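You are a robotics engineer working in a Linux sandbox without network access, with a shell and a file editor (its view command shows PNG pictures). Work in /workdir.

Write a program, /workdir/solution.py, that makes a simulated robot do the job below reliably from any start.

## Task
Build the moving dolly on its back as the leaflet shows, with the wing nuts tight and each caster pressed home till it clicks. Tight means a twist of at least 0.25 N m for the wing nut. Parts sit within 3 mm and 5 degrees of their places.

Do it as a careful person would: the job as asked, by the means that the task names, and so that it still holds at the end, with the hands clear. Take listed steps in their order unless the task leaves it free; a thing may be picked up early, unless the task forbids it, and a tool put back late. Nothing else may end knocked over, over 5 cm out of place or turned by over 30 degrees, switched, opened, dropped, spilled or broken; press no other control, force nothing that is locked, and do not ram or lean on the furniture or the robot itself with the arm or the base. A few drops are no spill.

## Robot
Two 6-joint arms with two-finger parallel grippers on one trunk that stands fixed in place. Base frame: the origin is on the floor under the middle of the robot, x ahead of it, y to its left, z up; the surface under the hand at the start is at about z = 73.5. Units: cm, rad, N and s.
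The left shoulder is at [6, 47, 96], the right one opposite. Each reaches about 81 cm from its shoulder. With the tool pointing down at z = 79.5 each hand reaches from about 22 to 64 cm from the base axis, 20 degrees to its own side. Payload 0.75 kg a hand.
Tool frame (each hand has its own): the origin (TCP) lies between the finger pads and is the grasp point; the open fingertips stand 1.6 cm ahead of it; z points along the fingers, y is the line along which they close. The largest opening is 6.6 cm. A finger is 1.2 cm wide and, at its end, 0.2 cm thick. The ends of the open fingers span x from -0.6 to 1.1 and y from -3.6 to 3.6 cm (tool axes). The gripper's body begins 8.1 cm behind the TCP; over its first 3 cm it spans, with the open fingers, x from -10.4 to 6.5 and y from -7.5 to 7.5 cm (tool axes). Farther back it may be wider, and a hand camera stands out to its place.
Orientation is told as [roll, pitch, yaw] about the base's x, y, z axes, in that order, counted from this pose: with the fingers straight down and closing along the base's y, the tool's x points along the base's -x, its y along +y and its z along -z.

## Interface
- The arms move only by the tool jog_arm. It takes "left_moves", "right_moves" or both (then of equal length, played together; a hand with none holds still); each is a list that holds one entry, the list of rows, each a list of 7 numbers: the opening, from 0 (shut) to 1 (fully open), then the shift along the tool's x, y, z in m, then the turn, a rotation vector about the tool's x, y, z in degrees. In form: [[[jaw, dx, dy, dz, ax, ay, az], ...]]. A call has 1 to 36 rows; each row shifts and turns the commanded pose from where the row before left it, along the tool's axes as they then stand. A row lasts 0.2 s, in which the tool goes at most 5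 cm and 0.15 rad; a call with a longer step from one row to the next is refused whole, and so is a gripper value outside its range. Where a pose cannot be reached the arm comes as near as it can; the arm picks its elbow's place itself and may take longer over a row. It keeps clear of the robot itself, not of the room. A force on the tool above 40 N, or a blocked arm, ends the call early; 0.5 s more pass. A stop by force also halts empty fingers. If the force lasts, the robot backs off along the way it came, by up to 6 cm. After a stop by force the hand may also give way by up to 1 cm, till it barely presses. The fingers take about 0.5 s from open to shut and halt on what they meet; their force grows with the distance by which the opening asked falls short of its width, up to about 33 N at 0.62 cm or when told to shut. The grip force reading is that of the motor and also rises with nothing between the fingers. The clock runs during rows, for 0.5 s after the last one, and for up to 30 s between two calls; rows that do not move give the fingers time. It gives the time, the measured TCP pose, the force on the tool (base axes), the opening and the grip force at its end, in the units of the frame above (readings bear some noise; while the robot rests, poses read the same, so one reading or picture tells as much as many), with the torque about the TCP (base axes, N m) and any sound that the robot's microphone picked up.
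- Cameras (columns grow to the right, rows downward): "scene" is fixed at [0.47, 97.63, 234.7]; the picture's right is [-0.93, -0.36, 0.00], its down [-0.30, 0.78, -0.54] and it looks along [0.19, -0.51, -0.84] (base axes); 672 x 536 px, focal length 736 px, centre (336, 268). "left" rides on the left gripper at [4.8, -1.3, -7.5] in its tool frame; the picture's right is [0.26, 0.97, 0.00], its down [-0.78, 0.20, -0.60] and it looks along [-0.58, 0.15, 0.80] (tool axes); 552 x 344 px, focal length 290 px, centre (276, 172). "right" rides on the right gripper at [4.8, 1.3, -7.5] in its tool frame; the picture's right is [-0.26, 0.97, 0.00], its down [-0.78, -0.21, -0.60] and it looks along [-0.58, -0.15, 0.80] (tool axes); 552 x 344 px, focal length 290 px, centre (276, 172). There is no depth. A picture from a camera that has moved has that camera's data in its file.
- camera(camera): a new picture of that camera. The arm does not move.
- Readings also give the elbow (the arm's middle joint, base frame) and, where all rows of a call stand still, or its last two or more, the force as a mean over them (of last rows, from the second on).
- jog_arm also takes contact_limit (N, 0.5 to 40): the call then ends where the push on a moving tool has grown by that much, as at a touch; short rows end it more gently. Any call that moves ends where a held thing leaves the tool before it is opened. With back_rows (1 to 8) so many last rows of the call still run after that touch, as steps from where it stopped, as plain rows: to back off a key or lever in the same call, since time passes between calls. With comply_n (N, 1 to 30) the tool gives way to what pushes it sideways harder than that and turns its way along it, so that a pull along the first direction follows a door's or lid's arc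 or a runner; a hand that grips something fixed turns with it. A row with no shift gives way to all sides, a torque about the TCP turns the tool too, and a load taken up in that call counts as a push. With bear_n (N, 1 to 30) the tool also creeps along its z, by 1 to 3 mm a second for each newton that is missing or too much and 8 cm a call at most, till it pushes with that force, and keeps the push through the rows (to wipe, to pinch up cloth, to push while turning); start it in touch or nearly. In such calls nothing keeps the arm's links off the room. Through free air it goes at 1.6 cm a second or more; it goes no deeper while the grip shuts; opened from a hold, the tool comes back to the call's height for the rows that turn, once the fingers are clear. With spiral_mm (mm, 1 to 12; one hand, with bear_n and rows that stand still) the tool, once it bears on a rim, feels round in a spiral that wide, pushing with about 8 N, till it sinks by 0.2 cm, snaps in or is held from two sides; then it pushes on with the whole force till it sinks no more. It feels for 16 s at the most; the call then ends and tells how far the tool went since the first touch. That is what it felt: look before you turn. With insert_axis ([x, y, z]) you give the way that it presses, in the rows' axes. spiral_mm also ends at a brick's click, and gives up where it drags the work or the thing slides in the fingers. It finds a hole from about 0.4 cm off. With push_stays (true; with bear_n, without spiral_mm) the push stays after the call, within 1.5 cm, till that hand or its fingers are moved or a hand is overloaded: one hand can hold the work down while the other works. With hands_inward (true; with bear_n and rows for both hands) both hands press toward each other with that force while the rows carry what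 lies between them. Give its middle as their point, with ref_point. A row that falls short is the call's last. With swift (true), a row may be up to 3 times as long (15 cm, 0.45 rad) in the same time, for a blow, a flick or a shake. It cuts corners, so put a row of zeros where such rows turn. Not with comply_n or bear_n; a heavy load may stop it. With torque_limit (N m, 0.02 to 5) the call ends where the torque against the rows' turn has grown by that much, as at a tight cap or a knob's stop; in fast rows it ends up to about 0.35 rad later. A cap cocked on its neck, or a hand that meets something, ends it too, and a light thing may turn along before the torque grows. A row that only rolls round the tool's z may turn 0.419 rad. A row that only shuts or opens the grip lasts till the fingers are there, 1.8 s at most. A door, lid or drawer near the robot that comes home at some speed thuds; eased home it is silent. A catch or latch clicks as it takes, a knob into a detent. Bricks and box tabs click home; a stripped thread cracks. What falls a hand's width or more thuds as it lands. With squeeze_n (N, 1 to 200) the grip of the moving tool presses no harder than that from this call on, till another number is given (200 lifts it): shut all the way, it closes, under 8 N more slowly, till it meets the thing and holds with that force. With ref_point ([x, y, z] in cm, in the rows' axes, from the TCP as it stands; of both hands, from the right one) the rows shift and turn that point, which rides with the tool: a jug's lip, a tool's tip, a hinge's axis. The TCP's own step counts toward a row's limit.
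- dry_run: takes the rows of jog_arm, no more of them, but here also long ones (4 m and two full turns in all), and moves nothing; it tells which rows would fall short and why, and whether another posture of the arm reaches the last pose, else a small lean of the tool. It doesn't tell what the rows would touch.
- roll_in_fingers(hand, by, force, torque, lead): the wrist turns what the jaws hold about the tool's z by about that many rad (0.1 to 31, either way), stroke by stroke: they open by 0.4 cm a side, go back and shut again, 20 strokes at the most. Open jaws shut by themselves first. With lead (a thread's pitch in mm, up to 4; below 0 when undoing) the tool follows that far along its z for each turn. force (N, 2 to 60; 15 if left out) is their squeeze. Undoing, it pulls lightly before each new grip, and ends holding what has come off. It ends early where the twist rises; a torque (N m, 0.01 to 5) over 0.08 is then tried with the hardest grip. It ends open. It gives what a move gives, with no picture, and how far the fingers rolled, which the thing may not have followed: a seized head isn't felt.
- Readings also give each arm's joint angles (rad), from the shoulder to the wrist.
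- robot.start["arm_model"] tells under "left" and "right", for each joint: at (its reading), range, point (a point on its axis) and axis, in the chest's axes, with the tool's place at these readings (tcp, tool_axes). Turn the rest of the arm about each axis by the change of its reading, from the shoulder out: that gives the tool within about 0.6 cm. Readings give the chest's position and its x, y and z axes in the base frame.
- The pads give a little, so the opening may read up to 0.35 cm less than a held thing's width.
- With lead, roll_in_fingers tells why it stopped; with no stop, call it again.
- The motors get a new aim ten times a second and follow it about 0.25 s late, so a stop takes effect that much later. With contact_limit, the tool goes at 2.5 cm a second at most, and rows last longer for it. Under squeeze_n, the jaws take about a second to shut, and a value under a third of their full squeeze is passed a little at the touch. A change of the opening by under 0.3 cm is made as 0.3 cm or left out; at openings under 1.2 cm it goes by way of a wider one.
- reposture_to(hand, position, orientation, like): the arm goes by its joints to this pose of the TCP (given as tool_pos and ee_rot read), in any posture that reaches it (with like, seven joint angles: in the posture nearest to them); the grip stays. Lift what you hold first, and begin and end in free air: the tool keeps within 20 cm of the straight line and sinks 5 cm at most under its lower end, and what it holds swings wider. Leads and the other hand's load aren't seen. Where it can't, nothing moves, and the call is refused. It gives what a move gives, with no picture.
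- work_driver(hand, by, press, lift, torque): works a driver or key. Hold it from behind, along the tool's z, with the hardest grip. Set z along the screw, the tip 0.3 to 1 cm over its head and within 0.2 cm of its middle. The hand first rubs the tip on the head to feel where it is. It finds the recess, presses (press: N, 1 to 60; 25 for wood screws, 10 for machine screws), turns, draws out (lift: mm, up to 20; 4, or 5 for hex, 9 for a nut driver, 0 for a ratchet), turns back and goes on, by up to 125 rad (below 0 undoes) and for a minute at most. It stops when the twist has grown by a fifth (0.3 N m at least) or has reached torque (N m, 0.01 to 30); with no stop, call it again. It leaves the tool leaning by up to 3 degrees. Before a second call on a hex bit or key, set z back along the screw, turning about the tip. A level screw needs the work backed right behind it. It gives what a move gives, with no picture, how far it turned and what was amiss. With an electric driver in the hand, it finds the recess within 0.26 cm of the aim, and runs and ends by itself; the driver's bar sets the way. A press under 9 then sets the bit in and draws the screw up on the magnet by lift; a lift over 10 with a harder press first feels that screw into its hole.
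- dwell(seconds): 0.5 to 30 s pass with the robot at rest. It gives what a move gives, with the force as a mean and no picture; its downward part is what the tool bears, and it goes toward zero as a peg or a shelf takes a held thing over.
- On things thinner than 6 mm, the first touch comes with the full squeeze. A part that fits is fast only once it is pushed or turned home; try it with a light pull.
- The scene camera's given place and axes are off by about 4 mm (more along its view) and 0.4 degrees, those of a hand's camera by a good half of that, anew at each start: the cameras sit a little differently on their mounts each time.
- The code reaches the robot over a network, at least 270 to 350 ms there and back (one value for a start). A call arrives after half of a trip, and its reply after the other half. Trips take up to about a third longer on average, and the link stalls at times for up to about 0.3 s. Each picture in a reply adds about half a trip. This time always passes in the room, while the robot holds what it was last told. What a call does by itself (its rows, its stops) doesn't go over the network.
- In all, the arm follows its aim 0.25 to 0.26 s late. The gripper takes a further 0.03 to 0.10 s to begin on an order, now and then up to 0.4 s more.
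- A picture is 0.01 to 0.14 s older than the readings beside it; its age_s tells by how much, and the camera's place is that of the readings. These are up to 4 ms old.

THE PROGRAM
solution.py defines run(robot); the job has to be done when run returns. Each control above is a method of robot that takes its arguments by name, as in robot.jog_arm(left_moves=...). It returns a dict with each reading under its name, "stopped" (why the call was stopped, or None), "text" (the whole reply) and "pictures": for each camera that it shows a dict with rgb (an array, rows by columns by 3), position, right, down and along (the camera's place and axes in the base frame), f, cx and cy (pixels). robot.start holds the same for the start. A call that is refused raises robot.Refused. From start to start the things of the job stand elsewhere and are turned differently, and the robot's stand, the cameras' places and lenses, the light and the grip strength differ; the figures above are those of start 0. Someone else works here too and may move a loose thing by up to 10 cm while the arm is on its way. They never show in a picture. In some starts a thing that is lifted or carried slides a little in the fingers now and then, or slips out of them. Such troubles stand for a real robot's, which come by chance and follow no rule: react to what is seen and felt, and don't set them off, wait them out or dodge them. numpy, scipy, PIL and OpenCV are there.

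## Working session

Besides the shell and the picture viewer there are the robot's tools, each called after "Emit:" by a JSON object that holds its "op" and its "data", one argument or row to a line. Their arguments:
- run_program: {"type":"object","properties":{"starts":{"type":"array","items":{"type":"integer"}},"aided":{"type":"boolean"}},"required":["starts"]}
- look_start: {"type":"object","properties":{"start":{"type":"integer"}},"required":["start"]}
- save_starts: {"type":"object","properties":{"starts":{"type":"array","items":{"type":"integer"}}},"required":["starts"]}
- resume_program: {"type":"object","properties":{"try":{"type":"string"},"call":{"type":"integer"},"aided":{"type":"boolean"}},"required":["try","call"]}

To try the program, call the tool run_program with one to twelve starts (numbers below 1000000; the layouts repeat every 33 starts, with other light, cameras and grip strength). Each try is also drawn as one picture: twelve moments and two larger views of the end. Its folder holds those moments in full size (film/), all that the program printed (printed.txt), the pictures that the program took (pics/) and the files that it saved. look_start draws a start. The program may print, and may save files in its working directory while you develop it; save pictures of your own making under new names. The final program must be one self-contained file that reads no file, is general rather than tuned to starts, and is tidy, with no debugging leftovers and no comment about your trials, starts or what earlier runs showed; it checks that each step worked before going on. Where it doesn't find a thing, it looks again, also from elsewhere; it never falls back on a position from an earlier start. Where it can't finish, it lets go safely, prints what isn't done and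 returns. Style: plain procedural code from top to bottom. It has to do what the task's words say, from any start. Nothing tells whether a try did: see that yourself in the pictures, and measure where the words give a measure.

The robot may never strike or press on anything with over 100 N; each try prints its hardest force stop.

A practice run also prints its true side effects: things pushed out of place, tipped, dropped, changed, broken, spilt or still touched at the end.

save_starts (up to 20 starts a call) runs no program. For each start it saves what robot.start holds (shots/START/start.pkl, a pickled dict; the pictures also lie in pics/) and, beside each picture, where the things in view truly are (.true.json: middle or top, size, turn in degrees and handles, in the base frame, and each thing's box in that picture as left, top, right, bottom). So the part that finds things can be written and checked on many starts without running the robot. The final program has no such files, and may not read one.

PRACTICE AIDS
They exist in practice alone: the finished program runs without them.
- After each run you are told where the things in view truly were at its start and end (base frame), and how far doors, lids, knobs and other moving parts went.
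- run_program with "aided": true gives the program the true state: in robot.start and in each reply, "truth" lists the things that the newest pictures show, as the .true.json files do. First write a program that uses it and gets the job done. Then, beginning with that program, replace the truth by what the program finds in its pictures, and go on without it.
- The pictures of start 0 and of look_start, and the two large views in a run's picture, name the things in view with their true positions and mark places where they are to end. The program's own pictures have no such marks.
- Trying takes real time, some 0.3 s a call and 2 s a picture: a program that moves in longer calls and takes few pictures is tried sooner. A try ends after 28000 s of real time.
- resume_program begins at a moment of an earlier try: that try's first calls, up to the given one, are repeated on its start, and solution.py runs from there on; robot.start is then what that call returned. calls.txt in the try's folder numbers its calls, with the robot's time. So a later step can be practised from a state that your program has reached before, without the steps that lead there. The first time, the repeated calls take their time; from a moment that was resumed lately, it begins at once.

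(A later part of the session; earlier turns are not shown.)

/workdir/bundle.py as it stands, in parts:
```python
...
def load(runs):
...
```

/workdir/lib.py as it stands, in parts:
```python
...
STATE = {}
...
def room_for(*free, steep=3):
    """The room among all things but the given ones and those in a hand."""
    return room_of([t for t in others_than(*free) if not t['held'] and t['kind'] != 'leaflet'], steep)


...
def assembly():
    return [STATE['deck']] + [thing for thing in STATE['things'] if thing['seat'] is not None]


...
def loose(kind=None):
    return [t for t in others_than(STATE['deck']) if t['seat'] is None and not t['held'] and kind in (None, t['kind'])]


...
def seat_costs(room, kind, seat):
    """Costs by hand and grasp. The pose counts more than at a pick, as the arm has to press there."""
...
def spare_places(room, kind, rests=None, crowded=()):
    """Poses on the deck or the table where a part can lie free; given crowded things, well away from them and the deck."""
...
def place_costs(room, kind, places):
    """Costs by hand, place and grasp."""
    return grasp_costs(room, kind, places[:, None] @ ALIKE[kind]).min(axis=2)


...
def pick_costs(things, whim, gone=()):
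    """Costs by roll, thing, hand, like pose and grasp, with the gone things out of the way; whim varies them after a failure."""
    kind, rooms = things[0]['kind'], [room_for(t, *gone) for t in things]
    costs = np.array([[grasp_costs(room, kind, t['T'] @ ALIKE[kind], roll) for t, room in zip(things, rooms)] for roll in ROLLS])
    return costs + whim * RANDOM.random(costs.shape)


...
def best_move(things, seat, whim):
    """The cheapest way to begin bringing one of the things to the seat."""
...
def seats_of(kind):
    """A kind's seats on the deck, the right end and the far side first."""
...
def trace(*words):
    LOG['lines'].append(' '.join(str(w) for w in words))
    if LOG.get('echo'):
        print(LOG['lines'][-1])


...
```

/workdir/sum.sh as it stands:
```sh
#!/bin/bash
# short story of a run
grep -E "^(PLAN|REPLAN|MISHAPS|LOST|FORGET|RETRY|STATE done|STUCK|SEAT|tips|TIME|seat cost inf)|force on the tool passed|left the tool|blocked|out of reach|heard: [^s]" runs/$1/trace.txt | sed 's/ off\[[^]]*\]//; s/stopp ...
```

Emit:
{"op": "run_program", "data": {
  "starts": [66,85,73,57],
  "aided": true
}}

```text
start 66: the program ran to its end; ended at 2093 s after 962 calls; force stops 0; side effects: none; picture: runs/029_start66/film.png
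truly, at the start (base frame, cm): dolly deck middle [41.8, -0.2, 76.1], turned -87.0 degrees; dolly spine middle [22.9, 0.3, 74.3], turned -89.0 degrees; dolly rail middle [39.1, 25.0, 75.7], turned -90.0 degrees; dolly rail middle [45.4, 42.1, 75.7], turned -168.0 degrees; bumper ring middle [24.1, -34.7, 74.2], turned -90.0 degrees; bumper ring middle [35.6, -51.7, 74.2], turned 115.0 degrees; bumper ring middle [48.4, -54.8, 74.2], turned 92.0 degrees; bumper ring middle [62.6, -37.2, 74.2], turned -143.0 degrees; wing nut middle [30.9, -29.2, 74.7], turned 99.0 degrees; stem caster middle [40.3, -34.2, 75.1], turned 1.0 degrees; wing nut middle [22.5, -44.3, 74.7], turned -167.0 degrees; stem caster middle [38.8, -42.0, 78.6], turned 90.0 degrees; wing nut middle [44.0, -24.7, 74.7], turned 53.0 degrees; stem caster middle [32.7, -56.0, 75.4], turned 57.0 degrees; wing nut middle [50.5, -24.4, 74.7], turned -166.0 degrees; stem caster middle [44.4, -29.8, 75.2], turned 138.0 degrees
truly, at the end (base frame, cm): dolly deck middle [41.7, -0.2, 76.1], turned -87.0 degrees; dolly spine middle [41.7, -0.2, 76.1], turned 92.0 degrees; dolly rail middle [42.6, -16.7, 77.5], turned 92.0 degrees; dolly rail middle [41.1, 16.3, 77.5], turned -87.0 degrees; bumper ring middle [30.7, 15.8, 78.8], turned 168.0 degrees; bumper ring middle [51.3, 16.8, 78.8], turned 32.0 degrees; bumper ring middle [52.9, -16.4, 78.8], turned -133.0 degrees; bumper ring middle [32.2, -17.1, 78.8], turned -5.0 degrees; wing nut middle [38.3, -17.0, 79.3], turned 99.0 degrees; stem caster middle [29.9, 15.3, 81.4], turned -148.0 degrees; wing nut middle [45.2, 16.6, 79.3], turned -146.0 degrees; stem caster middle [53.8, -16.1, 81.4], turned 16.0 degrees; wing nut middle [36.8, 16.2, 79.3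], turned -172.0 degrees; stem caster middle [31.4, -17.7, 81.4], turned -146.0 degrees; wing nut middle [46.7, -16.6, 79.3], turned -91.0 degrees; stem caster middle [50.8, 17.6, 81.4], turned 123.0 degrees
The dolly is built.

start 85: the program ran to its end; ended at 2222 s after 1029 calls; force stops 1, the hardest at 40 N; side effects: none; picture: runs/029_start85/film.png
truly, at the start (base frame, cm): dolly deck middle [48.6, 10.6, 76.1], turned -94.0 degrees; dolly spine middle [27.3, 6.0, 74.3], turned -92.0 degrees; dolly rail middle [48.8, 35.9, 75.7], turned -87.0 degrees; dolly rail middle [47.1, 53.6, 75.7], turned 25.0 degrees; bumper ring middle [34.6, -24.2, 74.2], turned -90.0 degrees; bumper ring middle [42.9, -24.5, 74.2], turned -85.0 degrees; bumper ring middle [44.4, -16.1, 74.2], turned 76.0 degrees; bumper ring middle [54.2, -15.2, 74.2], turned 116.0 degrees; wing nut middle [34.8, -17.1, 74.7], turned -164.0 degrees; stem caster middle [36.4, -32.0, 78.6], turned 90.0 degrees; wing nut middle [42.9, -41.0, 74.7], turned 164.0 degrees; stem caster middle [51.9, -23.4, 75.1], turned -107.0 degrees; wing nut middle [32.6, -40.6, 74.7], turned 8.0 degrees; stem caster middle [69.2, -24.8, 75.1], turned -138.0 degrees; wing nut middle [61.2, -16.8, 74.7], turned 86.0 degrees; stem caster middle [73.3, -34.6, 75.1], turned 8.0 degrees
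truly, at the end (base frame, cm): dolly deck middle [46.7, 9.9, 76.1], turned -99.0 degrees; dolly spine middle [46.7, 9.9, 76.1], turned -100.0 degrees; dolly rail middle [49.5, 26.3, 77.5], turned -100.0 degrees; dolly rail middle [44.0, -6.5, 77.5], turned -100.0 degrees; bumper ring middle [59.7, 24.6, 78.8], turned 41.0 degrees; bumper ring middle [33.9, -4.6, 78.8], turned 19.0 degrees; bumper ring middle [54.1, -8.2, 78.8], turned -56.0 degrees; bumper ring middle [39.3, 28.0, 78.8], turned -158.0 degrees; wing nut middle [48.2, -7.1, 79.3], turned -68.0 degrees; stem caster middle [54.0, -9.3, 81.4], turned -97.0 degrees; wing nut middle [39.9, -5.8, 79.3], turned -72.0 degrees; stem caster middle [32.9, -5.1, 81.4], turned -158.0 degrees; wing nut middle [53.6, 25.6, 79.3], turned 0.0 degrees; stem caster middle [59.0, 25.3, 81.4], turned 127.0 degrees; wing nut middle [45.3, 27.0, 79.3], turned 120.0 degrees; stem caster middle [38.6, 28.6, 81.4], turned 140.0 degrees
The dolly is built.

start 73: the program ran to its end; ended at 1722 s after 782 calls; force stops 0; side effects: none; picture: runs/029_start73/film.png
truly, at the start (base frame, cm): dolly deck middle [39.8, 0.9, 76.1], turned -92.0 degrees; dolly spine middle [18.8, 6.7, 74.3], turned -88.0 degrees; dolly rail middle [37.0, 25.0, 75.7], turned -90.0 degrees; dolly rail middle [44.6, 44.7, 75.7], turned -126.0 degrees; bumper ring middle [26.4, -25.4, 74.2], turned -100.0 degrees; bumper ring middle [27.5, -34.0, 74.2], turned -78.0 degrees; bumper ring middle [49.3, -33.5, 74.2], turned 106.0 degrees; bumper ring middle [70.8, -30.2, 74.2], turned 96.0 degrees; wing nut middle [41.2, -24.2, 74.7], turned -84.0 degrees; stem caster middle [40.4, -49.8, 75.1], turned 98.0 degrees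; wing nut middle [59.0, -37.4, 74.7], turned -86.0 degrees; stem caster middle [29.1, -55.4, 75.1], turned -11.0 degrees; wing nut middle [63.0, -21.4, 74.7], turned 170.0 degrees; stem caster middle [42.5, -41.5, 78.6], turned 90.0 degrees; wing nut middle [46.7, -25.5, 74.7], turned -66.0 degrees; stem caster middle [47.7, -51.0, 75.2], turned -96.0 degrees
truly, at the end (base frame, cm): dolly deck middle [39.8, 1.0, 76.1], turned -91.0 degrees; dolly spine middle [39.9, 1.0, 76.1], turned -91.0 degrees; dolly rail middle [40.3, 17.5, 77.5], turned -91.0 degrees; dolly rail middle [39.5, -15.5, 77.5], turned 88.0 degrees; bumper ring middle [29.1, -15.4, 78.8], turned -128.0 degrees; bumper ring middle [41.3, -25.5, 74.2], turned -72.0 degrees; bumper ring middle [49.9, -15.8, 78.8], turned -68.0 degrees; bumper ring middle [70.8, -30.2, 74.2], turned 96.0 degrees; wing nut middle [44.5, 17.5, 79.3], turned -171.0 degrees; stem caster middle [40.4, -49.8, 75.1], turned 98.0 degrees; wing nut middle [43.6, -15.7, 79.3], turned 118.0 degrees; stem caster middle [29.1, -55.4, 75.1], turned -11.0 degrees; wing nut middle [36.1, 17.7, 79.3], turned -138.0 degrees; stem caster middle [42.5, -41.5, 78.6], turned 90.0 degrees; wing nut middle [35.2, -15.5, 79.3], turned 125.0 degrees; stem caster middle [47.7, -51.0, 75.2], turned -96.0 degrees
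Not done: 2 of the 4 bumper rings not mounted; 4 of the 4 casters not mounted

start 57: the program ran to its end; ended at 2471 s after 1095 calls; force stops 1, the hardest at 40 N; side effects: none; picture: runs/029_start57/film.png
truly, at the start (base frame, cm): dolly deck middle [37.9, -0.8, 76.1], turned -84.0 degrees; dolly spine middle [19.0, 0.2, 74.3], turned -91.0 degrees; dolly rail middle [32.1, 26.4, 75.7], turned 90.0 degrees; dolly rail middle [37.6, 39.9, 75.7], turned -63.0 degrees; bumper ring middle [27.5, -33.8, 74.2], turned -85.0 degrees; bumper ring middle [64.3, -37.7, 74.2], turned 151.0 degrees; bumper ring middle [35.6, -33.4, 74.2], turned -84.0 degrees; bumper ring middle [50.4, -34.2, 74.2], turned -90.0 degrees; wing nut middle [19.7, -29.0, 74.7], turned -87.0 degrees; stem caster middle [47.8, -52.2, 75.1], turned -170.0 degrees; wing nut middle [38.4, -24.7, 74.7], turned 10.0 degrees; stem caster middle [26.7, -52.9, 75.1], turned 72.0 degrees; wing nut middle [54.4, -27.1, 74.7], turned 8.0 degrees; stem caster middle [42.6, -37.5, 75.2], turned -121.0 degrees; wing nut middle [46.0, -24.6, 74.7], turned -89.0 degrees; stem caster middle [69.7, -27.5, 75.1], turned 79.0 degrees
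truly, at the end (base frame, cm): dolly deck middle [41.4, -0.7, 76.1], turned -81.0 degrees; dolly spine middle [41.3, -0.8, 76.1], turned -81.0 degrees; dolly rail middle [44.1, -17.1, 77.5], turned -81.0 degrees; dolly rail middle [38.7, 15.7, 77.5], turned -80.0 degrees; bumper ring middle [28.4, 14.0, 78.8], turned 54.0 degrees; bumper ring middle [48.8, 17.4, 78.8], turned -34.0 degrees; bumper ring middle [34.0, -18.8, 78.8], turned -73.0 degrees; bumper ring middle [54.2, -15.4, 78.8], turned 41.0 degrees; wing nut middle [34.6, 15.0, 79.3], turned 3.0 degrees; stem caster middle [48.2, 18.1, 81.4], turned 131.0 degrees; wing nut middle [39.9, -17.8, 79.3], turned -123.0 degrees; stem caster middle [53.3, -15.6, 81.4], turned -168.0 degrees; wing nut middle [42.9, 16.3, 79.3], turned -140.0 degrees; stem caster middle [33.0, -19.3, 81.4], turned -153.0 degrees; wing nut middle [48.2, -16.4, 79.3], turned -70.0 degrees; stem caster middle [27.6, 13.5, 81.4], turned -154.0 degrees
The dolly is built.
```

```bash
cd /workdir; for s in 73 85 57 66; do echo "== $s"; ./sum.sh 029_start$s | sed 's/array(//; s/np.float64//; s/ own 0//' | cut -c1-110 | grep -vE "^done" | { if [ $s = 73 ]; then tail -32; else grep -E -B1 "MISHAPS|LOST|FORGET|RETRY|force|tips|STUCK|SEAT|REPLAN|TIME" | head -40; fi; }; done
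```

```text
== 73
MISHAPS 1
STUCK ring [ 28.64 -33.57 74.16]
tips right 5.254537738933585 11.999999999999966
MISHAPS 2
STUCK ring [ 30.33 -32.61 74.16]
tips right 4.111441506400798 0.0
MISHAPS 3
STUCK ring [ 31.13 -32.04 74.16]
tips right 5.011097509300376 11.999999999999966
MISHAPS 4
STUCK ring [ 32.32 -30.96 74.16]
tips right 4.909054906538823 11.999999999999966
MISHAPS 5
STUCK ring [ 33.82 -29.68 74.16]
tips right 4.8885881298609215 11.999999999999966
MISHAPS 6
STUCK ring [ 35.1 -28.86 74.15]
tips right 3.3367872446576463 0.0
MISHAPS 7
STUCK ring [ 36.4 -28.34 74.16]
tips right 4.76691765869971 11.999999999999966
MISHAPS 8
STUCK ring [ 37.63 -27.57 74.15]
tips right 4.638859471694378 11.999999999999966
MISHAPS 9
STUCK ring [ 39.01 -26.67 74.16]
tips right 4.586195937050902 0.0
MISHAPS 10
STUCK ring [ 40.28 -26.17 74.18]
tips right 4.514075168750527 0.0
MISHAPS 11
TIME cpu 192 jog 1432 camera 104
== 85
PLAN spine [27.45 6.25 74.26] left cost 1.2 width 3.0 lean 0
tips right 2.9095080647849443 24.000000000000007
--
 r1095 [44.04 -6.61 88.54] w0.00/26 F[2 1 1] Mz0.03 [0.5 0.7] the held thing left the tool
LOST nut
STUCK nut [52.98 -2.51 77.07]
tips right 4.346056973547013 35.99999999999997
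MISHAPS 1
STUCK nut [53.39 -2.37 76.38]
tips right 2.4187568002415025 24.000000000000007
MISHAPS 2
STUCK nut [52.86 -2.03 76.35]
MISHAPS 3
STUCK nut [53. -2.17 76.51]
tips right 4.729032298273113 36.0
 r1192 [50.83 -1.32 77.94] w0.97/0 F[-3 -2 0] Mz0.09 [0.5 -0.3] the force on the tool passed its limit at 40 N
MISHAPS 4
STUCK nut [53.07 -2.18 76.54]
tips right 4.736288001883292 36.0
MISHAPS 5
STUCK nut [53.17 -2.05 76.52]
MISHAPS 6
STUCK nut [53.3 -2.21 76.49]
tips right 5.289120209301952 36.0
MISHAPS 7
STUCK nut [53.37 -1.73 76.43]
tips right 3.3197538432952465 36.0
MISHAPS 8
STUCK nut [53.57 -0.26 76.5 ]
MISHAPS 9
PLAN nut [53.47 -0.65 76.36] left cost 17.1 width 4.2 roll -0.13 lean 27 own 113 ([24.42, 10.16, 74.32]), (42
MISHAPS 9
--
PLAN ring [ 44.64 -16.21 74.2 ] right cost 1.9 width 5.6 lean 20
RETRY
--
PLAN caster [ 36.81 -33.1 76.86] right cost 1.2 width 5.0 lean 20 own 1
RETRY
--
PLAN caster [24.12 10.28 75.44] left cost 8.4 width 5.0 roll 0.13 lean 43 own 94
== 57
STUCK spine [18.42 0.33 74.31]
tips left 2.825470065346308 11.999999999999966
tips left 1.2385113222046593 24.000000000000007
MISHAPS 1
--
 l562 [23.65 -2.65 78.11] w0.00/26 F[1 -3 2] Mz0.02 [1.1 1.3] the held thing left the tool
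LOST rail
--
PLAN nut [ 54.25 -27.2 73.53] right cost 0.7 width 1.7 lean 0
MISHAPS 1
PLAN nut [ 45.65 -24.25 73.51] right cost 0.9 width 1.7 lean 0
 r702 [45.84 -24.49 75.57] w2.03/0 F[4 1 -0] Mz-0.02 [0.1 0.9] the force on the tool passed its limit at 40 N 
LOST nut
MISHAPS 2
--
PLAN nut [ 53.66 -27.08 73.51] right cost 0.8 width 1.7 lean 0
MISHAPS 1
PLAN nut [ 53.15 -26.91 73.51] right cost 1.3 width 1.7 lean 0
MISHAPS 2
PLAN nut [ 53.33 -26.62 73.5 ] right cost 1.0 width 1.7 lean 0
LOST nut
MISHAPS 3
PLAN nut [ 53.75 -26.7 73.51] right cost 2.9 width 1.7 lean 0
LOST nut
MISHAPS 4
--
PLAN nut [ 19.03 -29.53 73.56] right cost 11.1 width 4.2 lean 32 ([31.77, 2.03, 75.29]), (0.0))
FORGET nut [ 19.03 -29.53 73.51]
MISHAPS 1
PLAN nut [ 19.33 -28.86 73.51] right cost 11.2 width 4.2 lean 32 ([31.77, 2.03, 75.29]), (0.0))
MISHAPS 1
--
PLAN caster [ 24.59 -53.47 75.53] right cost 8.1 width 5.0 roll -0.13 lean 43 own 93
RETRY
seat cost inf
MISHAPS 1
--
PLAN caster [ 44.07 -37.06 75.71] right cost 8.5 width 5.0 lean 57 own 100
FORGET caster [ 44.07 -37.06 75.71]
MISHAPS 1
== 66
PLAN rail [33.09 -0.45 75.53] right cost 3.3 width 4.6 lean 0
RETRY
--
PLAN nut [ 50.26 -24.18 73.5 ] right cost 0.7 width 1.7 lean 0
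RETRY
--
PLAN caster [ 38.46 -42.88 76.89] right cost 1.4 width 5.0 lean 1 own 1
RETRY
PLAN caster [ 38.48 -42.97 76.95] right cost 0.4 width 5.0 lean 1 own 1
FORGET caster [ 38.48 -42.97 76.9 ]
MISHAPS 1
PLAN caster [ 30.49 -56.12 75.74] right cost 10.2 width 5.0 roll -0.13 lean 58 own 102
REPLAN
MISHAPS 2
--
PLAN caster [51.86 27.8 75.47] left cost 7.5 width 5.0 lean 47 own 99
REPLAN
MISHAPS 1
PLAN caster [52.25 27.63 75.39] left cost 7.1 width 5.0 lean 56 own 96
RETRY
seat cost inf
MISHAPS 2
PLAN caster [32.82 -0.47 77.25] left cost 9.4 width 5.0 lean 41 own 95
FORGET caster [32.82 -0.47 77.25]
MISHAPS 3
--
PLAN caster [ 57.23 -31.71 75.41] right cost 8.2 width 5.0 lean 46 own 98
TIME cpu 240 jog 2150 camera 144
```

```bash
cd /workdir && ./sum.sh 029_start73 | cut -c1-110 | sed -n 1,45p | tail -22; python3 - <<'EOF'
from lib import *
D=pickle.load(open('runs/029_start73/trace.pkl','rb'))
print(list(D['states'])[-3:])
STATE.update(pickle.loads(D['states']['done9']))
seat=seats_of('ring')[2]; things=loose('ring')
print([(t['kind'],t['T'][:3,3].round(1)) for t in loose()])
print([(t['kind'],t['T'][:3,3].round(1)) for t in assembly()])
room=room_for(); st=seat_costs(room,'ring',seat); print(st.round(1))
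print(pick_costs(things,0).min(axis=(0,3)).round(1))
P,c=spare_places(room,'ring'); print(len(P)); at=place_costs(room,'ring',P)
both=np.isfinite(at.min(axis=2)).all(axis=0); print(P[both][:,:3,3])
m=best_move(things,seat,0); print(m and m['cost'])
EOF
```

```text
done8 call 619
PLAN ring [ 26.39 -25.62 74.19] right cost 0.9 width 5.6 lean 10 own 0
done9 call 641
STUCK ring [ 27.59 -34.19 74.2 ]
tips right 5.423525616992617 11.999999999999966
MISHAPS 1
STUCK ring [ 28.64 -33.57 74.16]
tips right 5.254537738933585 11.999999999999966
MISHAPS 2
STUCK ring [ 30.33 -32.61 74.16]
tips right 4.111441506400798 0.0
MISHAPS 3
STUCK ring [ 31.13 -32.04 74.16]
tips right 5.011097509300376 11.999999999999966
MISHAPS 4
STUCK ring [ 32.32 -30.96 74.16]
tips right 4.909054906538823 11.999999999999966
MISHAPS 5
STUCK ring [ 33.82 -29.68 74.16]
tips right 4.8885881298609215 11.999999999999966
MISHAPS 6
STUCK ring [ 35.1 -28.86 74.15]
['done8', 'ring9 in', 'done9']
[('leaflet', array([59. ,  6.9, 73.5])), ('stand', array([ 38.9, -42.7,  73.5])), ('ring', array([ 27.6, -34.2,  74.2])), ('caster', array([ 39. , -51.2,  75.5])), ('caster', array([ 42.5, -43.2,  76.9])), ('ring', array([ 71. , -30.5,  74.2])), ('caster', array([ 28.4, -53.8,  75.5])), ('caster', array([ 49.3, -49.9,  75.4]))]
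[('deck', array([39.8,  0.9, 73.6])), ('rail', array([40.2, 17.6, 75.4])), ('rail', array([ 39.5, -15.7,  75.4])), ('spine', array([39.8,  0.9, 76.2])), ('ring', array([ 29.1, -15.5,  78.8])), ('ring', array([ 49.9, -15.9,  78.9])), ('nut', array([ 43.6, -15.8,  78.2])), ('nut', array([ 35.2, -15.7,  78.1])), ('nut', array([35.9, 17.7, 78.2])), ('nut', array([44.4, 17.5, 78.2]))]
[[0.2 1.4 0.4 1.6 0.4 1.6 0.9 2.1 0.9 2.1 2.2 3.5 2.1 3.3 6.8 8.  3.7 4.9 inf inf inf inf inf inf inf inf]
 [inf inf inf inf inf inf inf inf inf inf inf inf inf inf inf inf inf inf inf inf inf inf inf inf inf inf]]
[[[inf inf inf inf inf inf inf inf inf inf inf inf inf inf inf inf inf inf inf inf inf inf inf inf inf inf]
  [1.4 2.6 0.8 2.  1.  2.2 1.  2.1 1.2 2.4 1.6 2.8 1.9 3.1 5.9 7.1 2.8 4.  inf inf inf inf inf inf inf inf]]

 [[inf inf inf inf inf inf inf inf inf inf inf inf inf inf inf inf inf inf inf inf inf inf inf inf inf inf]
  [inf inf inf inf inf inf inf inf inf inf 2.6 3.8 2.5 3.7 6.7 7.9 3.4 4.6 inf inf inf inf inf inf inf inf]]]
49
[]
None
```

```bash
cd /workdir && awk '/^LOST nut/{f=1} f{print; n++} n>75{exit}' runs/029_start85/trace.txt | grep -vE "^(rejected|refit|travel|nudged)" | cut -c1-150; grep -B12 "^LOST nut" runs/029_start85/trace.txt | cut -c1-150
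```

```text
LOST nut
   r1096 [44.05 -6.60 88.54] off[-0.01 -0.02 -0.00] w1.01/0 F[1 1 1] Mz-0.01 [0.4 0.5] 
   r1098 [43.43 -6.94 92.98] off[-0.01 -0.01 -0.16] w1.01/0 F[0 -0 -4] Mz-0.02 [-0.7 -1.0] 
   r1100 [35.23 -7.13 91.18] off[0.11 0.04 -0.00] w6.61/0 F[8 9 -1] Mz-0.01 [-1.0 1.1] 
view 141 take_in 
tumbled
   r1106 [34.19 -8.00 98.41] off[0.00 -0.02 -0.12] w6.61/0 F[0 0 -5] Mz-0.01 [-1.0 -1.2] 
view 142 take_in 
tumbled
found nut [52.98 -2.51 77.07] score 1.15 match 0.84 seen 102 doubt 0.18 lean 110
STUCK nut [52.98 -2.51 77.07]
tips right 4.346056973547013 35.99999999999997
   r1119 [52.69 -7.40 82.91] off[0.03 0.02 0.18] w6.61/0 F[2 1 2] Mz0.16 [0.7 1.0] 
view 143 refit nut 0.54/84
moved [-0.31  0.05 -0.12 -0.01 -0.04 -0.3 ]
MISHAPS 1
   r1124 [39.21 -2.11 92.09] off[-0.08 0.00 -0.60] w6.61/0 F[0 0 -4] Mz-0.01 [-0.9 -1.1] 
view 144 take_in 
tumbled
   r1130 [42.24 -5.97 94.17] off[0.18 -0.16 0.00] w6.61/0 F[9 11 2] Mz-0.07 [-0.8 1.1] 
view 145 take_in 
tumbled
found nut [53.39 -2.37 76.38] score 1.14 match 0.82 seen 87 doubt 0.15 lean 110
STUCK nut [53.39 -2.37 76.38]
tips right 2.4187568002415025 24.000000000000007
   r1142 [52.20 -5.86 82.97] off[-0.02 0.08 0.19] w6.61/0 F[-4 -3 1] Mz0.00 [0.7 -0.2] 
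view 146 refit nut 0.56/94
moved [-0.   -0.02 -0.02  0.07 -0.01  0.02]
   r1145 [52.08 -6.01 82.60] off[-0.13 -0.06 -0.04] w0.00/26 F[-10 -6 1] Mz-0.07 [1.0 -0.9] 
   r1146 [52.35 -4.93 79.69] off[-0.24 -0.29 -0.07] w0.00/25 F[-9 -6 3] Mz0.10 [1.1 -0.7] 
   r1148 [52.87 -4.14 78.84] off[0.11 -0.01 0.03] w0.00/25 F[-12 -8 3] Mz-0.07 [1.1 -0.6] 
   r1149 [52.90 -4.14 78.81] off[0.23 0.10 0.29] w0.00/25 F[8 4 3] Mz0.09 [1.1 1.4] 
   r1150 [52.76 -4.18 78.74] off[0.03 -0.03 0.00] w0.00/25 F[11 8 2] Mz0.12 [1.0 1.5] 
   r1151 [52.77 -4.16 78.74] off[0.28 0.23 1.21] w0.00/25 F[3 2 8] Mz0.08 [1.4 1.7] 
   r1153 [53.51 -3.75 78.82] off[0.98 -0.31 1.35] w0.00/25 F[-8 -8 9] Mz-0.09 [1.6 1.5] 
   r1155 [53.87 -3.37 78.81] off[1.38 -0.90 1.44] w0.00/25 F[-8 -8 8] Mz-0.08 [1.5 1.4] 
   r1156 [54.35 -2.77 78.64] off[1.80 -1.32 1.21] w0.00/26 F[-7 -10 8] Mz-0.08 [1.5 1.4] 
   r1158 [54.38 -2.17 78.66] off[1.81 -1.33 1.28] w0.00/25 F[-6 -9 7] Mz-0.05 [1.4 1.3] 
   r1159 [54.10 -2.24 78.12] off[-0.05 -0.03 -0.02] w0.00/25 F[13 9 -5] Mz0.05 [-1.0 -0.2] 
   r1161 [53.42 -3.71 82.18] off[-0.02 0.30 -0.01] w0.00/25 F[13 10 -3] Mz-0.03 [-1.0 0.8] 
   r1163 [53.30 -3.81 82.16] off[0.00 -0.01 -0.01] w6.61/0 F[10 8 -3] Mz0.04 [-0.8 0.4] 
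   r1084 [61.29 -17.60 76.77] off[0.06 -0.22 0.03] w3.10/0 F[-13 -5 3] Mz0.10 [1.0 -1.0] 
nudged [ 0.15 -0.16  0.07]
   r1085 [61.20 -17.48 76.74] off[0.06 -0.04 0.01] w3.10/0 F[1 -0 -1] Mz-0.01 [0.0 -0.0] 
nudged [ 0.05 -0.05  0.04]
   r1087 [61.39 -17.00 75.65] off[0.00 -0.00 0.07] w3.10/0 F[-9 -4 3] Mz0.09 [1.0 -0.4] 
nudged [0.07 0.03 0.16]
   r1088 [61.41 -16.95 75.63] off[0.02 -0.06 -0.02] w1.42/33 F[-12 -5 3] Mz0.01 [1.0 -0.6] 
   r1090 [61.43 -16.87 79.96] off[0.01 0.10 -0.16] w1.42/33 F[5 2 -4] Mz-0.03 [-0.8 -0.6] 
view 140 grip nut 0.79/44
slid 1 [-0.05, -0.02, -0.01, 0.0, 0.0, -0.01]
travel right 88.8 0.01 19
   r1095 [44.04 -6.61 88.54] off[14.93 -10.32 10.17] w0.00/26 F[2 1 1] Mz0.03 [0.5 0.7] stopped in row 10 (right hand): the held thing left the tool
LOST nut
```

```bash
cd /workdir && grep -B8 -A8 "passed its limit" runs/029_start85/trace.txt | grep -vE "^(rejected|refit|nudged)" | cut -c1-170; echo; awk '/^MISHAPS 9/{f=1} f{print; n++} n>55{exit}' runs/029_start85/trace.txt | grep -vE "^(rejected|refit|travel|nudged)" | cut -c1-150 | head -42
```

```text
   r1184 [48.90 -3.34 82.79] off[0.16 0.13 0.53] w6.61/0 F[1 2 3] Mz-0.12 [1.0 1.1] 
view 149 refit nut 0.68/106
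moved [-0.11 -0.05  0.02 -0.    0.01  0.03]
   r1186 [48.90 -3.40 82.57] off[-0.01 0.00 -0.00] w0.00/26 F[-2 -2 2] Mz-0.02 [1.0 0.5] 
   r1188 [50.73 -2.82 79.58] off[-0.00 0.00 0.00] w0.00/26 F[-7 -8 2] Mz0.10 [0.9 -1.1] 
   r1189 [51.22 -2.42 78.92] off[-0.11 0.14 0.12] w0.00/26 F[-8 -9 3] Mz0.08 [1.0 -1.0] 
   r1190 [51.20 -2.38 78.72] off[0.18 0.27 0.97] w0.00/26 F[-5 -6 11] Mz-0.10 [1.6 1.3] 
   r1192 [50.83 -1.32 77.94] off[-0.33 0.49 0.39] w0.97/0 F[-3 -2 0] Mz0.09 [0.5 -0.3] stopped in row 4 (right hand): the force on the tool passed its limit at 40 N (the 
   r1193 [50.99 -1.45 77.99] off[0.04 -0.03 0.01] w0.00/0 F[3 3 -1] Mz-0.07 [0.2 0.8] 
   r1195 [48.67 -2.12 81.65] off[0.23 0.03 0.05] w0.00/0 F[7 8 -5] Mz0.07 [-1.0 0.9] 
   r1197 [48.64 -2.29 81.64] off[0.02 -0.02 0.00] w6.61/0 F[8 8 -3] Mz-0.07 [-0.8 1.0] 
travel right 88.6 0.4 6
   r1199 [42.06 -1.49 88.75] off[0.08 0.16 0.14] w6.61/0 F[6 9 -2] Mz0.06 [-0.9 1.0] 
view 150 refit nut 0.30/82
moved [-0.73 -0.13 -0.25  0.06 -0.08 -0.94]
MISHAPS 4

MISHAPS 9
   r1301 [40.10 -4.72 91.59] off[-0.06 -0.07 -0.12] w6.59/0 F[0 -0 -4] Mz0.05 [-0.8 -1.1] 
view 159 take_in 
tumbled
found nut [53.47 -0.65 76.36] score 1.10 match 0.90 seen 116 doubt 0.16 lean 113
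PLAN nut [53.47 -0.65 76.36] left cost 17.1 width 4.2 roll -0.13 lean 27 own 113 (array([24.42, 10.16, 74.32]), np.float64(42.0))
   r1315 [27.21 -51.89 100.17] off[0.22 0.10 0.17] w6.59/0 F[6 -1 1] Mz-0.02 [-1.1 1.1] 
   l1322 [48.82 -0.17 80.65] off[-0.37 -0.10 -0.08] w6.61/0 F[-7 10 1] Mz0.08 [0.8 -1.1] 
view 160 take_in 
view 161 refit nut 0.63/93
moved [-0.    0.01 -0.   -0.    0.    0.  ]
   l1325 [50.21 0.15 79.18] off[0.01 0.13 -0.12] w5.60/0 F[-8 10 2] Mz0.04 [1.0 -1.0] 
view 162 refit nut 0.58/103
moved [-0.02  0.02  0.03  0.04 -0.01  0.04]
   l1327 [50.63 -0.13 78.12] off[-0.00 -0.00 -0.00] w5.60/0 F[-8 10 2] Mz0.01 [1.0 -1.0] 
   l1329 [51.22 -0.33 77.12] off[0.01 -0.01 0.06] w5.60/0 F[-9 12 3] Mz-0.05 [1.0 -0.6] 
   l1331 [51.26 -0.34 77.12] off[-0.01 0.03 -0.01] w4.09/33 F[-9 12 3] Mz-0.05 [1.1 -0.5] 
   l1333 [51.24 -0.28 81.62] off[-0.09 0.08 -0.33] w4.09/33 F[11 -13 -4] Mz0.07 [-1.0 0.3] 
view 163 grip nut 0.77/79
slid 7 [0.07, 0.01, -0.01, 0.05, -0.02, -0.03]
   l1338 [24.62 10.07 79.56] off[0.00 0.10 -0.01] w4.09/33 F[1 1 2] Mz-0.14 [0.9 0.5] 
view 164 grip nut 0.77/36
slid 1 [-0.02, 0.02, -0.01, -0.0, 0.01, 0.01]
   l1340 [24.40 10.20 77.30] off[-0.04 -0.02 -0.03] w4.09/33 F[-1 1 2] Mz-0.14 [1.0 -0.0] 
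   l1341 [24.34 10.35 76.46] off[-0.16 0.16 -0.09] w4.09/33 F[-4 4 3] Mz-0.12 [1.0 -1.1] 
   l1342 [24.40 10.29 76.48] off[0.00 -0.00 0.00] w5.18/0 F[-4 5 4] Mz-0.16 [1.1 -1.0] 
   l1344 [27.58 11.53 79.53] off[-0.10 0.11 -0.26] w5.18/0 F[0 -0 -5] Mz0.08 [-1.1 -1.1] 
view 165 refit nut 0.47/52
moved [ 0.19 -0.23  0.41  0.   -0.04  0.27]
MISHAPS 9
   l1347 [34.69 8.55 89.59] off[0.12 0.21 -0.09] w6.59/0 F[1 -0 -4] Mz0.05 [-0.9 -1.1] 
view 166 take_in 
found nut [25.13 10.7  73.5 ] score 1.25 match 0.96 seen 59 doubt 0.08 lean 0
```

```bash
cd /workdir && awk '/^PLAN nut/{f=1} f{print; n++} n>120{exit}' runs/029_start57/trace.txt | grep -vE "^(rejected|refit|travel)" | cut -c1-160 | head -64; grep -B14 "^LOST rail" runs/029_start57/trace.txt | cut -c1-150
```

```text
PLAN nut [ 54.25 -27.2   73.53] right cost 0.7 width 1.7 roll 0.00 lean 0 own 0 None
   l662 [26.93 51.93 99.95] off[0.11 -0.02 -0.00] w6.54/0 F[5 1 1] Mz0.03 [-0.7 1.1] 
   r667 [53.95 -27.11 79.87] off[-0.35 -0.10 -0.14] w6.58/0 F[-9 -3 0] Mz0.03 [0.6 -1.2] 
view 107 take_in 
view 108 refit nut 0.83/63
moved [ 0.   -0.    0.01  0.    0.    0.  ]
   r670 [54.17 -26.81 77.95] off[-0.00 -0.01 0.00] w3.08/0 F[-8 -3 2] Mz-0.05 [1.0 -1.0] 
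view 109 refit nut 0.60/62
moved [ 0.   -0.    0.    0.    0.    0.01]
   r672 [54.13 -26.82 76.84] off[0.05 -0.03 0.10] w3.08/0 F[2 -0 3] Mz-0.02 [1.0 1.1] 
nudged [ 0.01 -0.04  0.03]
   r674 [54.12 -26.85 75.56] off[0.05 -0.05 0.08] w3.08/0 F[2 1 2] Mz-0.04 [1.0 1.1] 
nudged [ 0.01 -0.07  0.05]
   r675 [54.19 -26.83 75.65] off[0.04 0.02 0.12] w1.44/33 F[3 1 6] Mz-0.02 [1.3 1.5] 
   r677 [54.03 -26.87 79.68] off[-0.13 -0.06 -0.44] w1.44/33 F[0 -1 -5] Mz0.01 [-1.0 -1.1] 
view 110 grip nut 0.50/45
slid 7 [0.29, -0.12, 0.07, -0.01, -0.0, -0.45]
   r679 [54.15 -26.84 75.70] off[0.12 0.05 0.32] w1.44/33 F[2 -0 4] Mz0.02 [1.1 1.3] 
   r680 [54.10 -26.85 75.57] off[0.04 0.02 0.01] w2.62/0 F[3 1 2] Mz0.02 [1.0 1.1] 
   r682 [53.98 -26.76 79.91] off[-0.15 -0.06 -0.34] w2.62/0 F[-0 0 -5] Mz-0.03 [-1.0 -1.1] 
MISHAPS 1
   r684 [48.80 -28.23 89.98] off[0.11 0.03 -0.01] w6.61/0 F[9 3 -1] Mz0.01 [-0.8 1.1] 
view 111 take_in 
found nut [ 53.69 -26.9   73.5 ] score 1.50 match 0.82 seen 64 doubt 0.06 lean 0
PLAN nut [ 45.65 -24.25  73.51] right cost 0.9 width 1.7 roll 0.00 lean 0 own 0 None
   r691 [45.48 -24.20 80.14] off[-0.03 -0.01 0.18] w6.61/0 F[1 1 3] Mz-0.03 [1.0 1.0] 
view 112 take_in 
view 113 refit nut 0.88/63
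moved [ 0. -0.  0. -0. -0.  0.]
   r696 [45.57 -24.55 77.94] off[-0.10 0.02 0.00] w3.11/0 F[-3 -1 1] Mz0.03 [0.7 -0.3] 
view 114 refit nut 0.85/62
moved [-0.01 -0.01  0.01 -0.   -0.    0.01]
   r698 [45.77 -24.54 76.91] off[-0.07 -0.04 0.09] w3.11/0 F[-6 -3 3] Mz0.00 [1.1 -1.0] 
nudged [ 0.05 -0.05  0.09]
   r699 [45.80 -24.35 75.43] off[-0.00 -0.00 0.00] w3.11/0 F[-6 -4 2] Mz0.00 [0.9 -1.2] 
nudged [ 0.08  0.15 -0.08]
   r701 [45.73 -24.51 75.48] off[-0.01 -0.01 -0.01] w3.11/0 F[-2 -1 -2] Mz-0.06 [-0.1 -0.9] 
nudged [-0.   -0.02 -0.04]
   r702 [45.84 -24.49 75.57] off[-0.01 0.04 -0.00] w2.03/0 F[4 1 -0] Mz-0.02 [0.1 0.9] stopped in row 1 (right hand): the force on the tool passed its limit at 
LOST nut
   r703 [45.83 -24.50 75.55] off[0.01 -0.02 0.00] w3.04/0 F[-0 -1 0] Mz-0.06 [0.5 0.1] 
   r705 [45.82 -24.41 80.03] off[-0.05 -0.03 -0.07] w3.04/0 F[1 0 -5] Mz-0.03 [-1.0 -0.9] 
MISHAPS 2
   r707 [38.20 -20.17 89.49] off[-0.05 0.11 -0.02] w6.61/0 F[7 6 -2] Mz-0.02 [-1.0 1.1] 
view 115 take_in 
found nut [ 45.73 -24.54  73.5 ] score 1.15 match 0.88 seen 60 doubt 0.08 lean 0
PLAN nut [ 45.73 -24.54  73.5 ] right cost 0.8 width 1.7 roll 0.00 lean 0 own 0 None
   r719 [45.81 -24.53 80.06] off[-0.19 -0.14 0.00] w6.61/0 F[-4 -3 2] Mz0.02 [1.0 -0.8] 
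view 116 take_in 
view 117 refit nut 0.86/64
moved [ 0.  0.  0.  0. -0.  0.]
   r721 [45.73 -24.27 78.18] off[0.23 0.07 0.17] w3.11/0 F[2 2 3] Mz-0.04 [1.0 1.2] 
view 118 refit nut 0.81/63
moved [-0.   -0.02  0.    0.   -0.   -0.  ]
   r723 [45.52 -24.46 76.76] off[0.02 0.01 0.06] w3.11/0 F[2 2 2] Mz-0.01 [0.8 1.1] 
nudged [-0.08 -0.06 -0.04]
   r725 [45.50 -24.53 75.36] off[-0.12 -0.12 -0.09] w3.11/0 F[-6 -3 3] Mz-0.06 [1.0 -1.1] 
nudged [-0.12 -0.14 -0.15]
   r726 [45.58 -24.41 75.44] off[0.01 -0.01 0.00] w3.11/0 F[-5 -4 0] Mz0.01 [0.5 -1.1] 
nudged [-0.03 -0.02 -0.07]
   r728 [45.66 -24.36 75.58] off[0.01 0.00 -0.00] w1.44/33 F[-3 -2 2] Mz-0.03 [0.9 -0.4] 
   r729 [45.61 -24.28 79.98] off[-0.02 0.04 -0.08] w1.44/33 F[0 -1 -5] Mz0.03 [-1.0 -1.1] 
view 119 grip nut 0.56/48
slid 7 [-0.22, -0.15, -0.04, 0.0, 0.01, -0.45]
nudged [-0.15 -0.07 -0.03]
   l550 [31.74 26.47 76.34] off[-0.09 -0.10 -0.00] w5.98/0 F[-4 1 2] Mz-0.06 [1.0 -0.8] 
nudged [-0.07 -0.12  0.02]
   l551 [31.80 26.51 76.35] off[-0.02 0.02 0.00] w4.55/33 F[-2 1 2] Mz0.00 [0.7 -0.5] 
   l552 [31.96 26.57 80.94] off[-0.02 0.09 -0.02] w4.55/33 F[1 0 -8] Mz0.07 [-0.9 -1.0] 
view 80 grip rail 0.97/113
slid 1 [-0.01, -0.0, 0.04, 0.0, -0.0, -0.0]
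travel left 101.3 -0.15 28
   l560 [24.04 -2.24 79.38] off[0.02 -0.05 0.13] w4.55/33 F[1 -1 0] Mz0.01 [1.0 1.1] 
view 81 grip rail 0.87/130
slid 1 [0.11, 0.02, 0.39, 0.01, 0.01, 0.0]
   l562 [23.65 -2.65 78.11] off[-0.18 -0.21 0.30] w0.00/26 F[1 -3 2] Mz0.02 [1.1 1.3] stopped in row 2 (left hand): the held thing left the tool
   l564 [24.02 -3.00 78.13] off[-0.14 -0.41 1.04] w0.00/26 F[-5 9 6] Mz0.02 [1.4 1.1] 
nudged [-0.02 -0.64  1.22]
LOST rail
```

```bash
cd /workdir/runs/029_start57 && grep -E "^view .* grip nut" trace.txt | awk '{printf "%s:%s ", $2, $5}'; echo; grep -E "^mount" trace.txt; python3 - <<'EOF'
import cv2,numpy as np,pickle
D=pickle.load(open('trace.pkl','rb')); V={v['n']:v for v in D['views']}
ims=[]
for n in (109,110,114,119):
    im=cv2.imread('f%03d.jpg'%n); raw=cv2.resize(cv2.imdecode(V[n]['png'],1)[...,::-1],None,fx=1.5,fy=1.5,interpolation=cv2.INTER_CUBIC)
    ims.append(np.vstack([cv2.resize(x[40:330,270:580],None,fx=1.25,fy=1.25) for x in (im,raw)]))
cv2.imwrite('/workdir/v/m.png',np.hstack(ims))
EOF
```

```text
110:0.50/45 119:0.56/48 120:0.78/63 122:0.76/63 124:0.67/64 139:0.54/52 144:0.54/47 157:0.82/48 158:0.69/69 160:0.76/75 175:0.73/48 176:0.85/48 181:0.88/53 182:0.84/70 184:0.81/74 200:0.84/54 201:0.74/81 206:0.78/64 207:0.96/56 209:0.89/58 
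mount left [np.float64(0.99), np.float64(0.96)]
mount right [np.float64(0.96), np.float64(0.98)]
```

View /workdir/v/m.png

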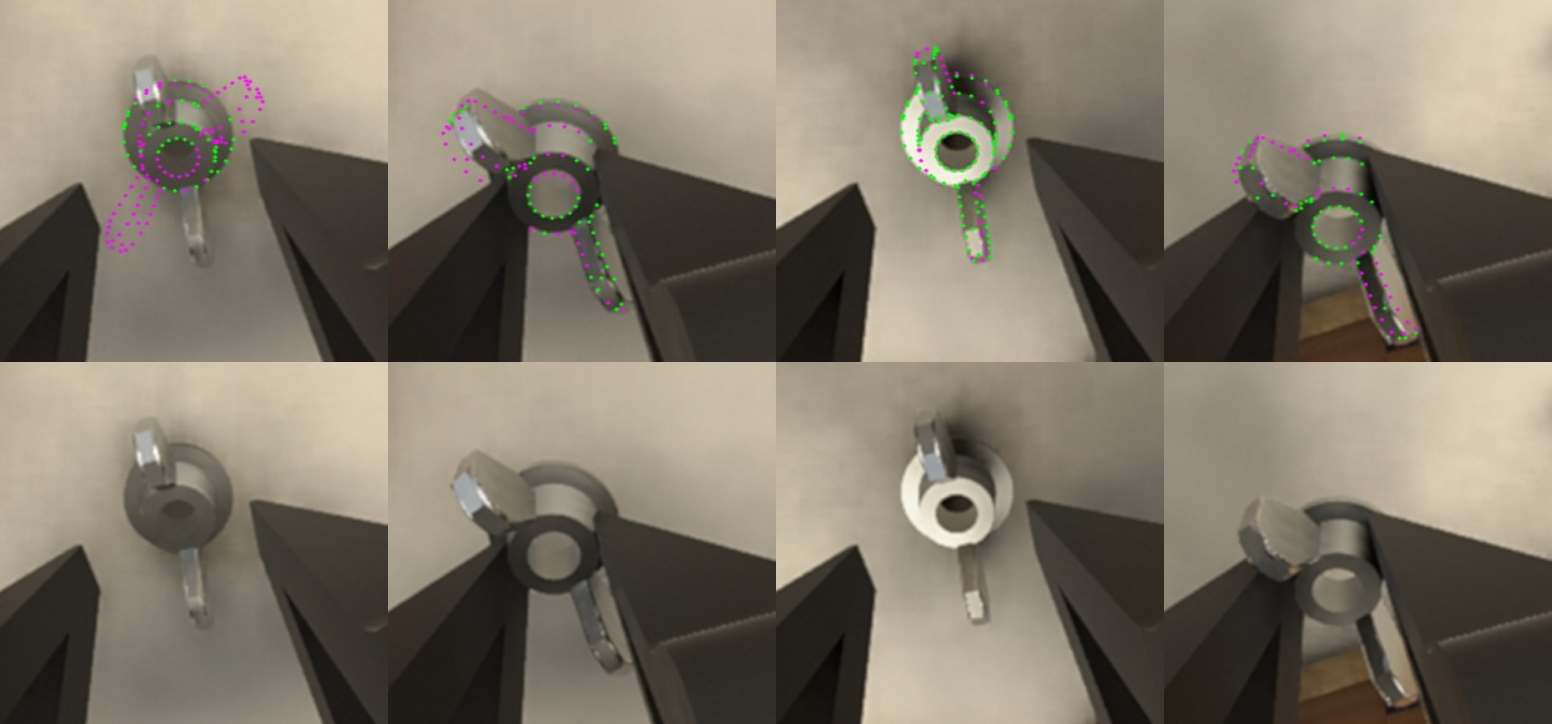

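```bash
cd /workdir && grep -B4 "^LOST nut" runs/029_start57/trace.txt | cut -c1-150 | tail -11; grep -h "passed its limit" runs/029_start57/trace.txt | cut -c100-300; grep -h "^travel" runs/029_start*/trace.txt | awk '$4<0' | wc -l;  grep -h "^travel" runs/029_start*/trace.txt | awk '$4<0' | sort -k4 -n | awk '{printf "%s/%s ", $3,$4}'; echo; for s in 66 57 85; do echo "== $s"; grep -B16 -A3 "^RETRY" runs/029_start$s/trace.txt | grep -E "^(lower|down|RETRY|view.*grip|started|pull|seat cost|slid)" | cut -c1-120; done
```

```text
nudged [-0.   -0.1  -0.24]
   r954 [53.35 -26.85 75.46] off[0.04 -0.09 0.00] w3.04/0 F[-8 -4 2] Mz-0.06 [0.8 -1.1] 
nudged [ 0.05 -0.08 -0.06]
   r956 [53.39 -26.84 75.43] off[-0.01 -0.01 0.00] w2.13/33 F[-7 -4 3] Mz0.01 [1.1 -0.8] 
LOST nut
--
nudged [ 0.02  0.04 -0.07]
   r976 [53.57 -27.00 75.42] off[0.03 0.01 0.07] w3.11/0 F[0 0 2] Mz0.02 [0.8 0.6] 
nudged [-0.04 -0.02 -0.12]
   r978 [53.58 -27.00 75.39] off[0.01 -0.01 0.00] w2.13/34 F[2 1 5] Mz0.00 [1.2 1.4] 
LOST nut
ow 1 (right hand): the force on the tool passed its limit at 40 N (the readings are from after the
5
101.0/-0.53 87.9/-0.33 101.3/-0.15 86.8/-0.15 96.0/-0.07 
== 66
lower [-0.05, -0.106, 3.506, -0.006, -0.004, -0.005] 9.5
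lower [0.431, -0.12, 3.382, 0.004, 0.019, 0.012] 4.1
lower [1.263, -0.111, 3.373, 0.0, 0.009, 0.003] 7.0
view 63 grip rail 0.94/130
slid 1 [0.01, -0.0, -0.11, -0.0, -0.0, 0.0]
down [1.247, -0.191, 3.527, -0.001, 0.01, -0.003] 3.78
RETRY
seat cost 0.1
view 89 grip nut 0.83/71
slid 1 [-0.02, -0.02, 0.05, 0.0, -0.0, -0.01]
view 91 grip nut 0.77/72
slid 1 [-0.01, -0.0, 0.01, -0.0, -0.0, 0.0]
lower [-0.209, -0.074, 0.513, 0.006, -0.007, 0.005] 3.0
RETRY
seat cost 0.8
lower [0.05, 0.016, 2.503, -0.002, -0.011, -0.001] 0.8
lower [0.037, 0.031, 2.503, -0.002, -0.011, -0.001] 5.1
lower [0.476, -0.004, 0.982, 0.017, 0.001, 0.006] 2.2
lower [0.437, 0.02, 0.961, 0.019, 0.008, 0.011] 10.2
lower [0.43, 0.101, 0.914, 0.019, 0.01, 0.014] 5.8
view 247 grip caster 0.77/121
slid 11 [-0.0, -0.05, -0.07, 0.09, -0.01, 0.01]
down [0.114, 0.009, 1.199, 0.005, 0.104, 0.001] 1.4
RETRY
seat cost 0.1
lower [0.021, 0.01, 2.346, -0.003, 0.016, -0.003] -1.2
lower [0.072, 0.098, 2.097, -0.001, 0.015, -0.002] -0.7
lower [0.172, 0.309, 1.719, 0.007, 0.016, -0.009] 4.2
lower [0.223, 0.504, 1.408, 0.01, 0.025, -0.019] 1.2
lower [0.3, 0.713, 1.354, 0.018, 0.024, -0.024] 6.0
lower [1.373, 1.149, 0.523, 0.021, 0.031, -0.082] 4.3
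view 296 grip caster 0.73/120
slid 11 [0.11, -0.03, -0.19, 0.03, -0.44, 0.02]
down [1.336, -0.47, 1.238, -0.407, 0.075, 0.026] 2.79
RETRY
seat cost inf
== 57
lower [0.031, -0.082, 2.952, -0.026, 0.007, -0.01] 8.9
lower [0.258, 0.762, 2.541, -0.03, 0.03, -0.008] -1.2
lower [0.27, 0.738, 2.41, -0.03, 0.028, -0.005] -1.6
lower [0.226, 0.751, 2.392, -0.032, 0.03, -0.007] 3.5
lower [0.165, 0.713, 2.375, -0.037, 0.028, -0.012] 7.8
lower [-0.173, 0.456, 2.4, -0.051, 0.044, -0.013] 5.9
view 283 grip caster 0.72/116
slid 11 [-0.29, -0.05, -0.16, 0.04, -0.02, -0.1]
down [-0.629, 0.476, 3.012, -0.085, 0.146, 0.017] 3.37
RETRY
seat cost 1.7
lower [-0.09, -0.186, 2.933, -0.006, -0.011, -0.01] 6.4
lower [0.22, -1.256, 2.537, -0.017, 0.005, -0.026] 5.4
lower [0.871, -1.938, 2.208, -0.017, -0.002, -0.018] 3.9
lower [0.863, -1.951, 2.213, -0.02, -0.0, -0.017] 5.4
view 291 grip caster 0.80/117
slid 11 [-0.24, -0.02, -0.25, 0.01, 0.34, -0.09]
down [0.497, -1.254, 2.883, 0.3, 0.083, 0.098] 4.19
RETRY
seat cost inf
== 85
lower [0.053, 0.094, 1.313, -0.006, 0.003, 0.004] -1.8
lower [0.094, 0.12, 1.054, -0.004, 0.002, 0.005] -0.7
lower [0.127, 0.139, 0.744, -0.004, 0.002, 0.005] 1.2
lower [0.157, 0.163, 0.287, -0.004, -0.0, 0.003] 4.6
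view 193 grip ring 0.90/44
slid 1 [0.08, 0.03, -0.09, -0.02, 0.16, 0.01]
down [-0.024, 0.065, 0.427, -0.106, 0.126, 0.004] 0.89
RETRY
seat cost 0.7
lower [-0.163, 0.205, 2.24, 0.027, 0.024, 0.01] 0.6
lower [-0.18, 0.252, 2.216, 0.03, 0.025, 0.012] 5.1
lower [0.389, 0.405, 1.661, 0.04, 0.037, -0.039] 0.2
lower [0.204, 0.622, 1.677, 0.051, 0.045, -0.036] 3.1
lower [0.235, 1.041, 1.585, 0.065, 0.056, -0.04] 6.3
lower [0.479, 1.37, 1.39, 0.069, 0.065, -0.059] 4.9
view 259 grip caster 0.62/65
slid 11 [0.13, 0.04, -0.24, -0.01, -0.14, -0.0]
down [0.578, 0.858, 1.665, -0.066, 0.054, -0.029] 2.26
RETRY
seat cost 0.7
lower [-0.268, 0.014, 2.667, 0.007, 0.005, 0.001] 0.5
lower [-0.386, 0.073, 2.66, 0.009, 0.011, 0.001] 2.4
lower [-0.579, 0.14, 2.489, 0.012, 0.021, -0.0] 1.6
lower [-0.636, 0.127, 2.403, 0.014, 0.022, 0.003] 5.8
lower [-0.588, 0.612, 1.912, 0.02, 0.006, 0.003] 5.6
lower [-0.616, 1.087, 1.792, 0.025, 0.021, -0.021] 4.6
view 267 grip caster 0.73/121
slid 11 [0.18, 0.05, -0.34, -0.0, -0.17, 0.01]
down [-0.611, 0.596, 2.235, -0.144, 0.026, -0.03] 2.72
RETRY
seat cost 1.1
```

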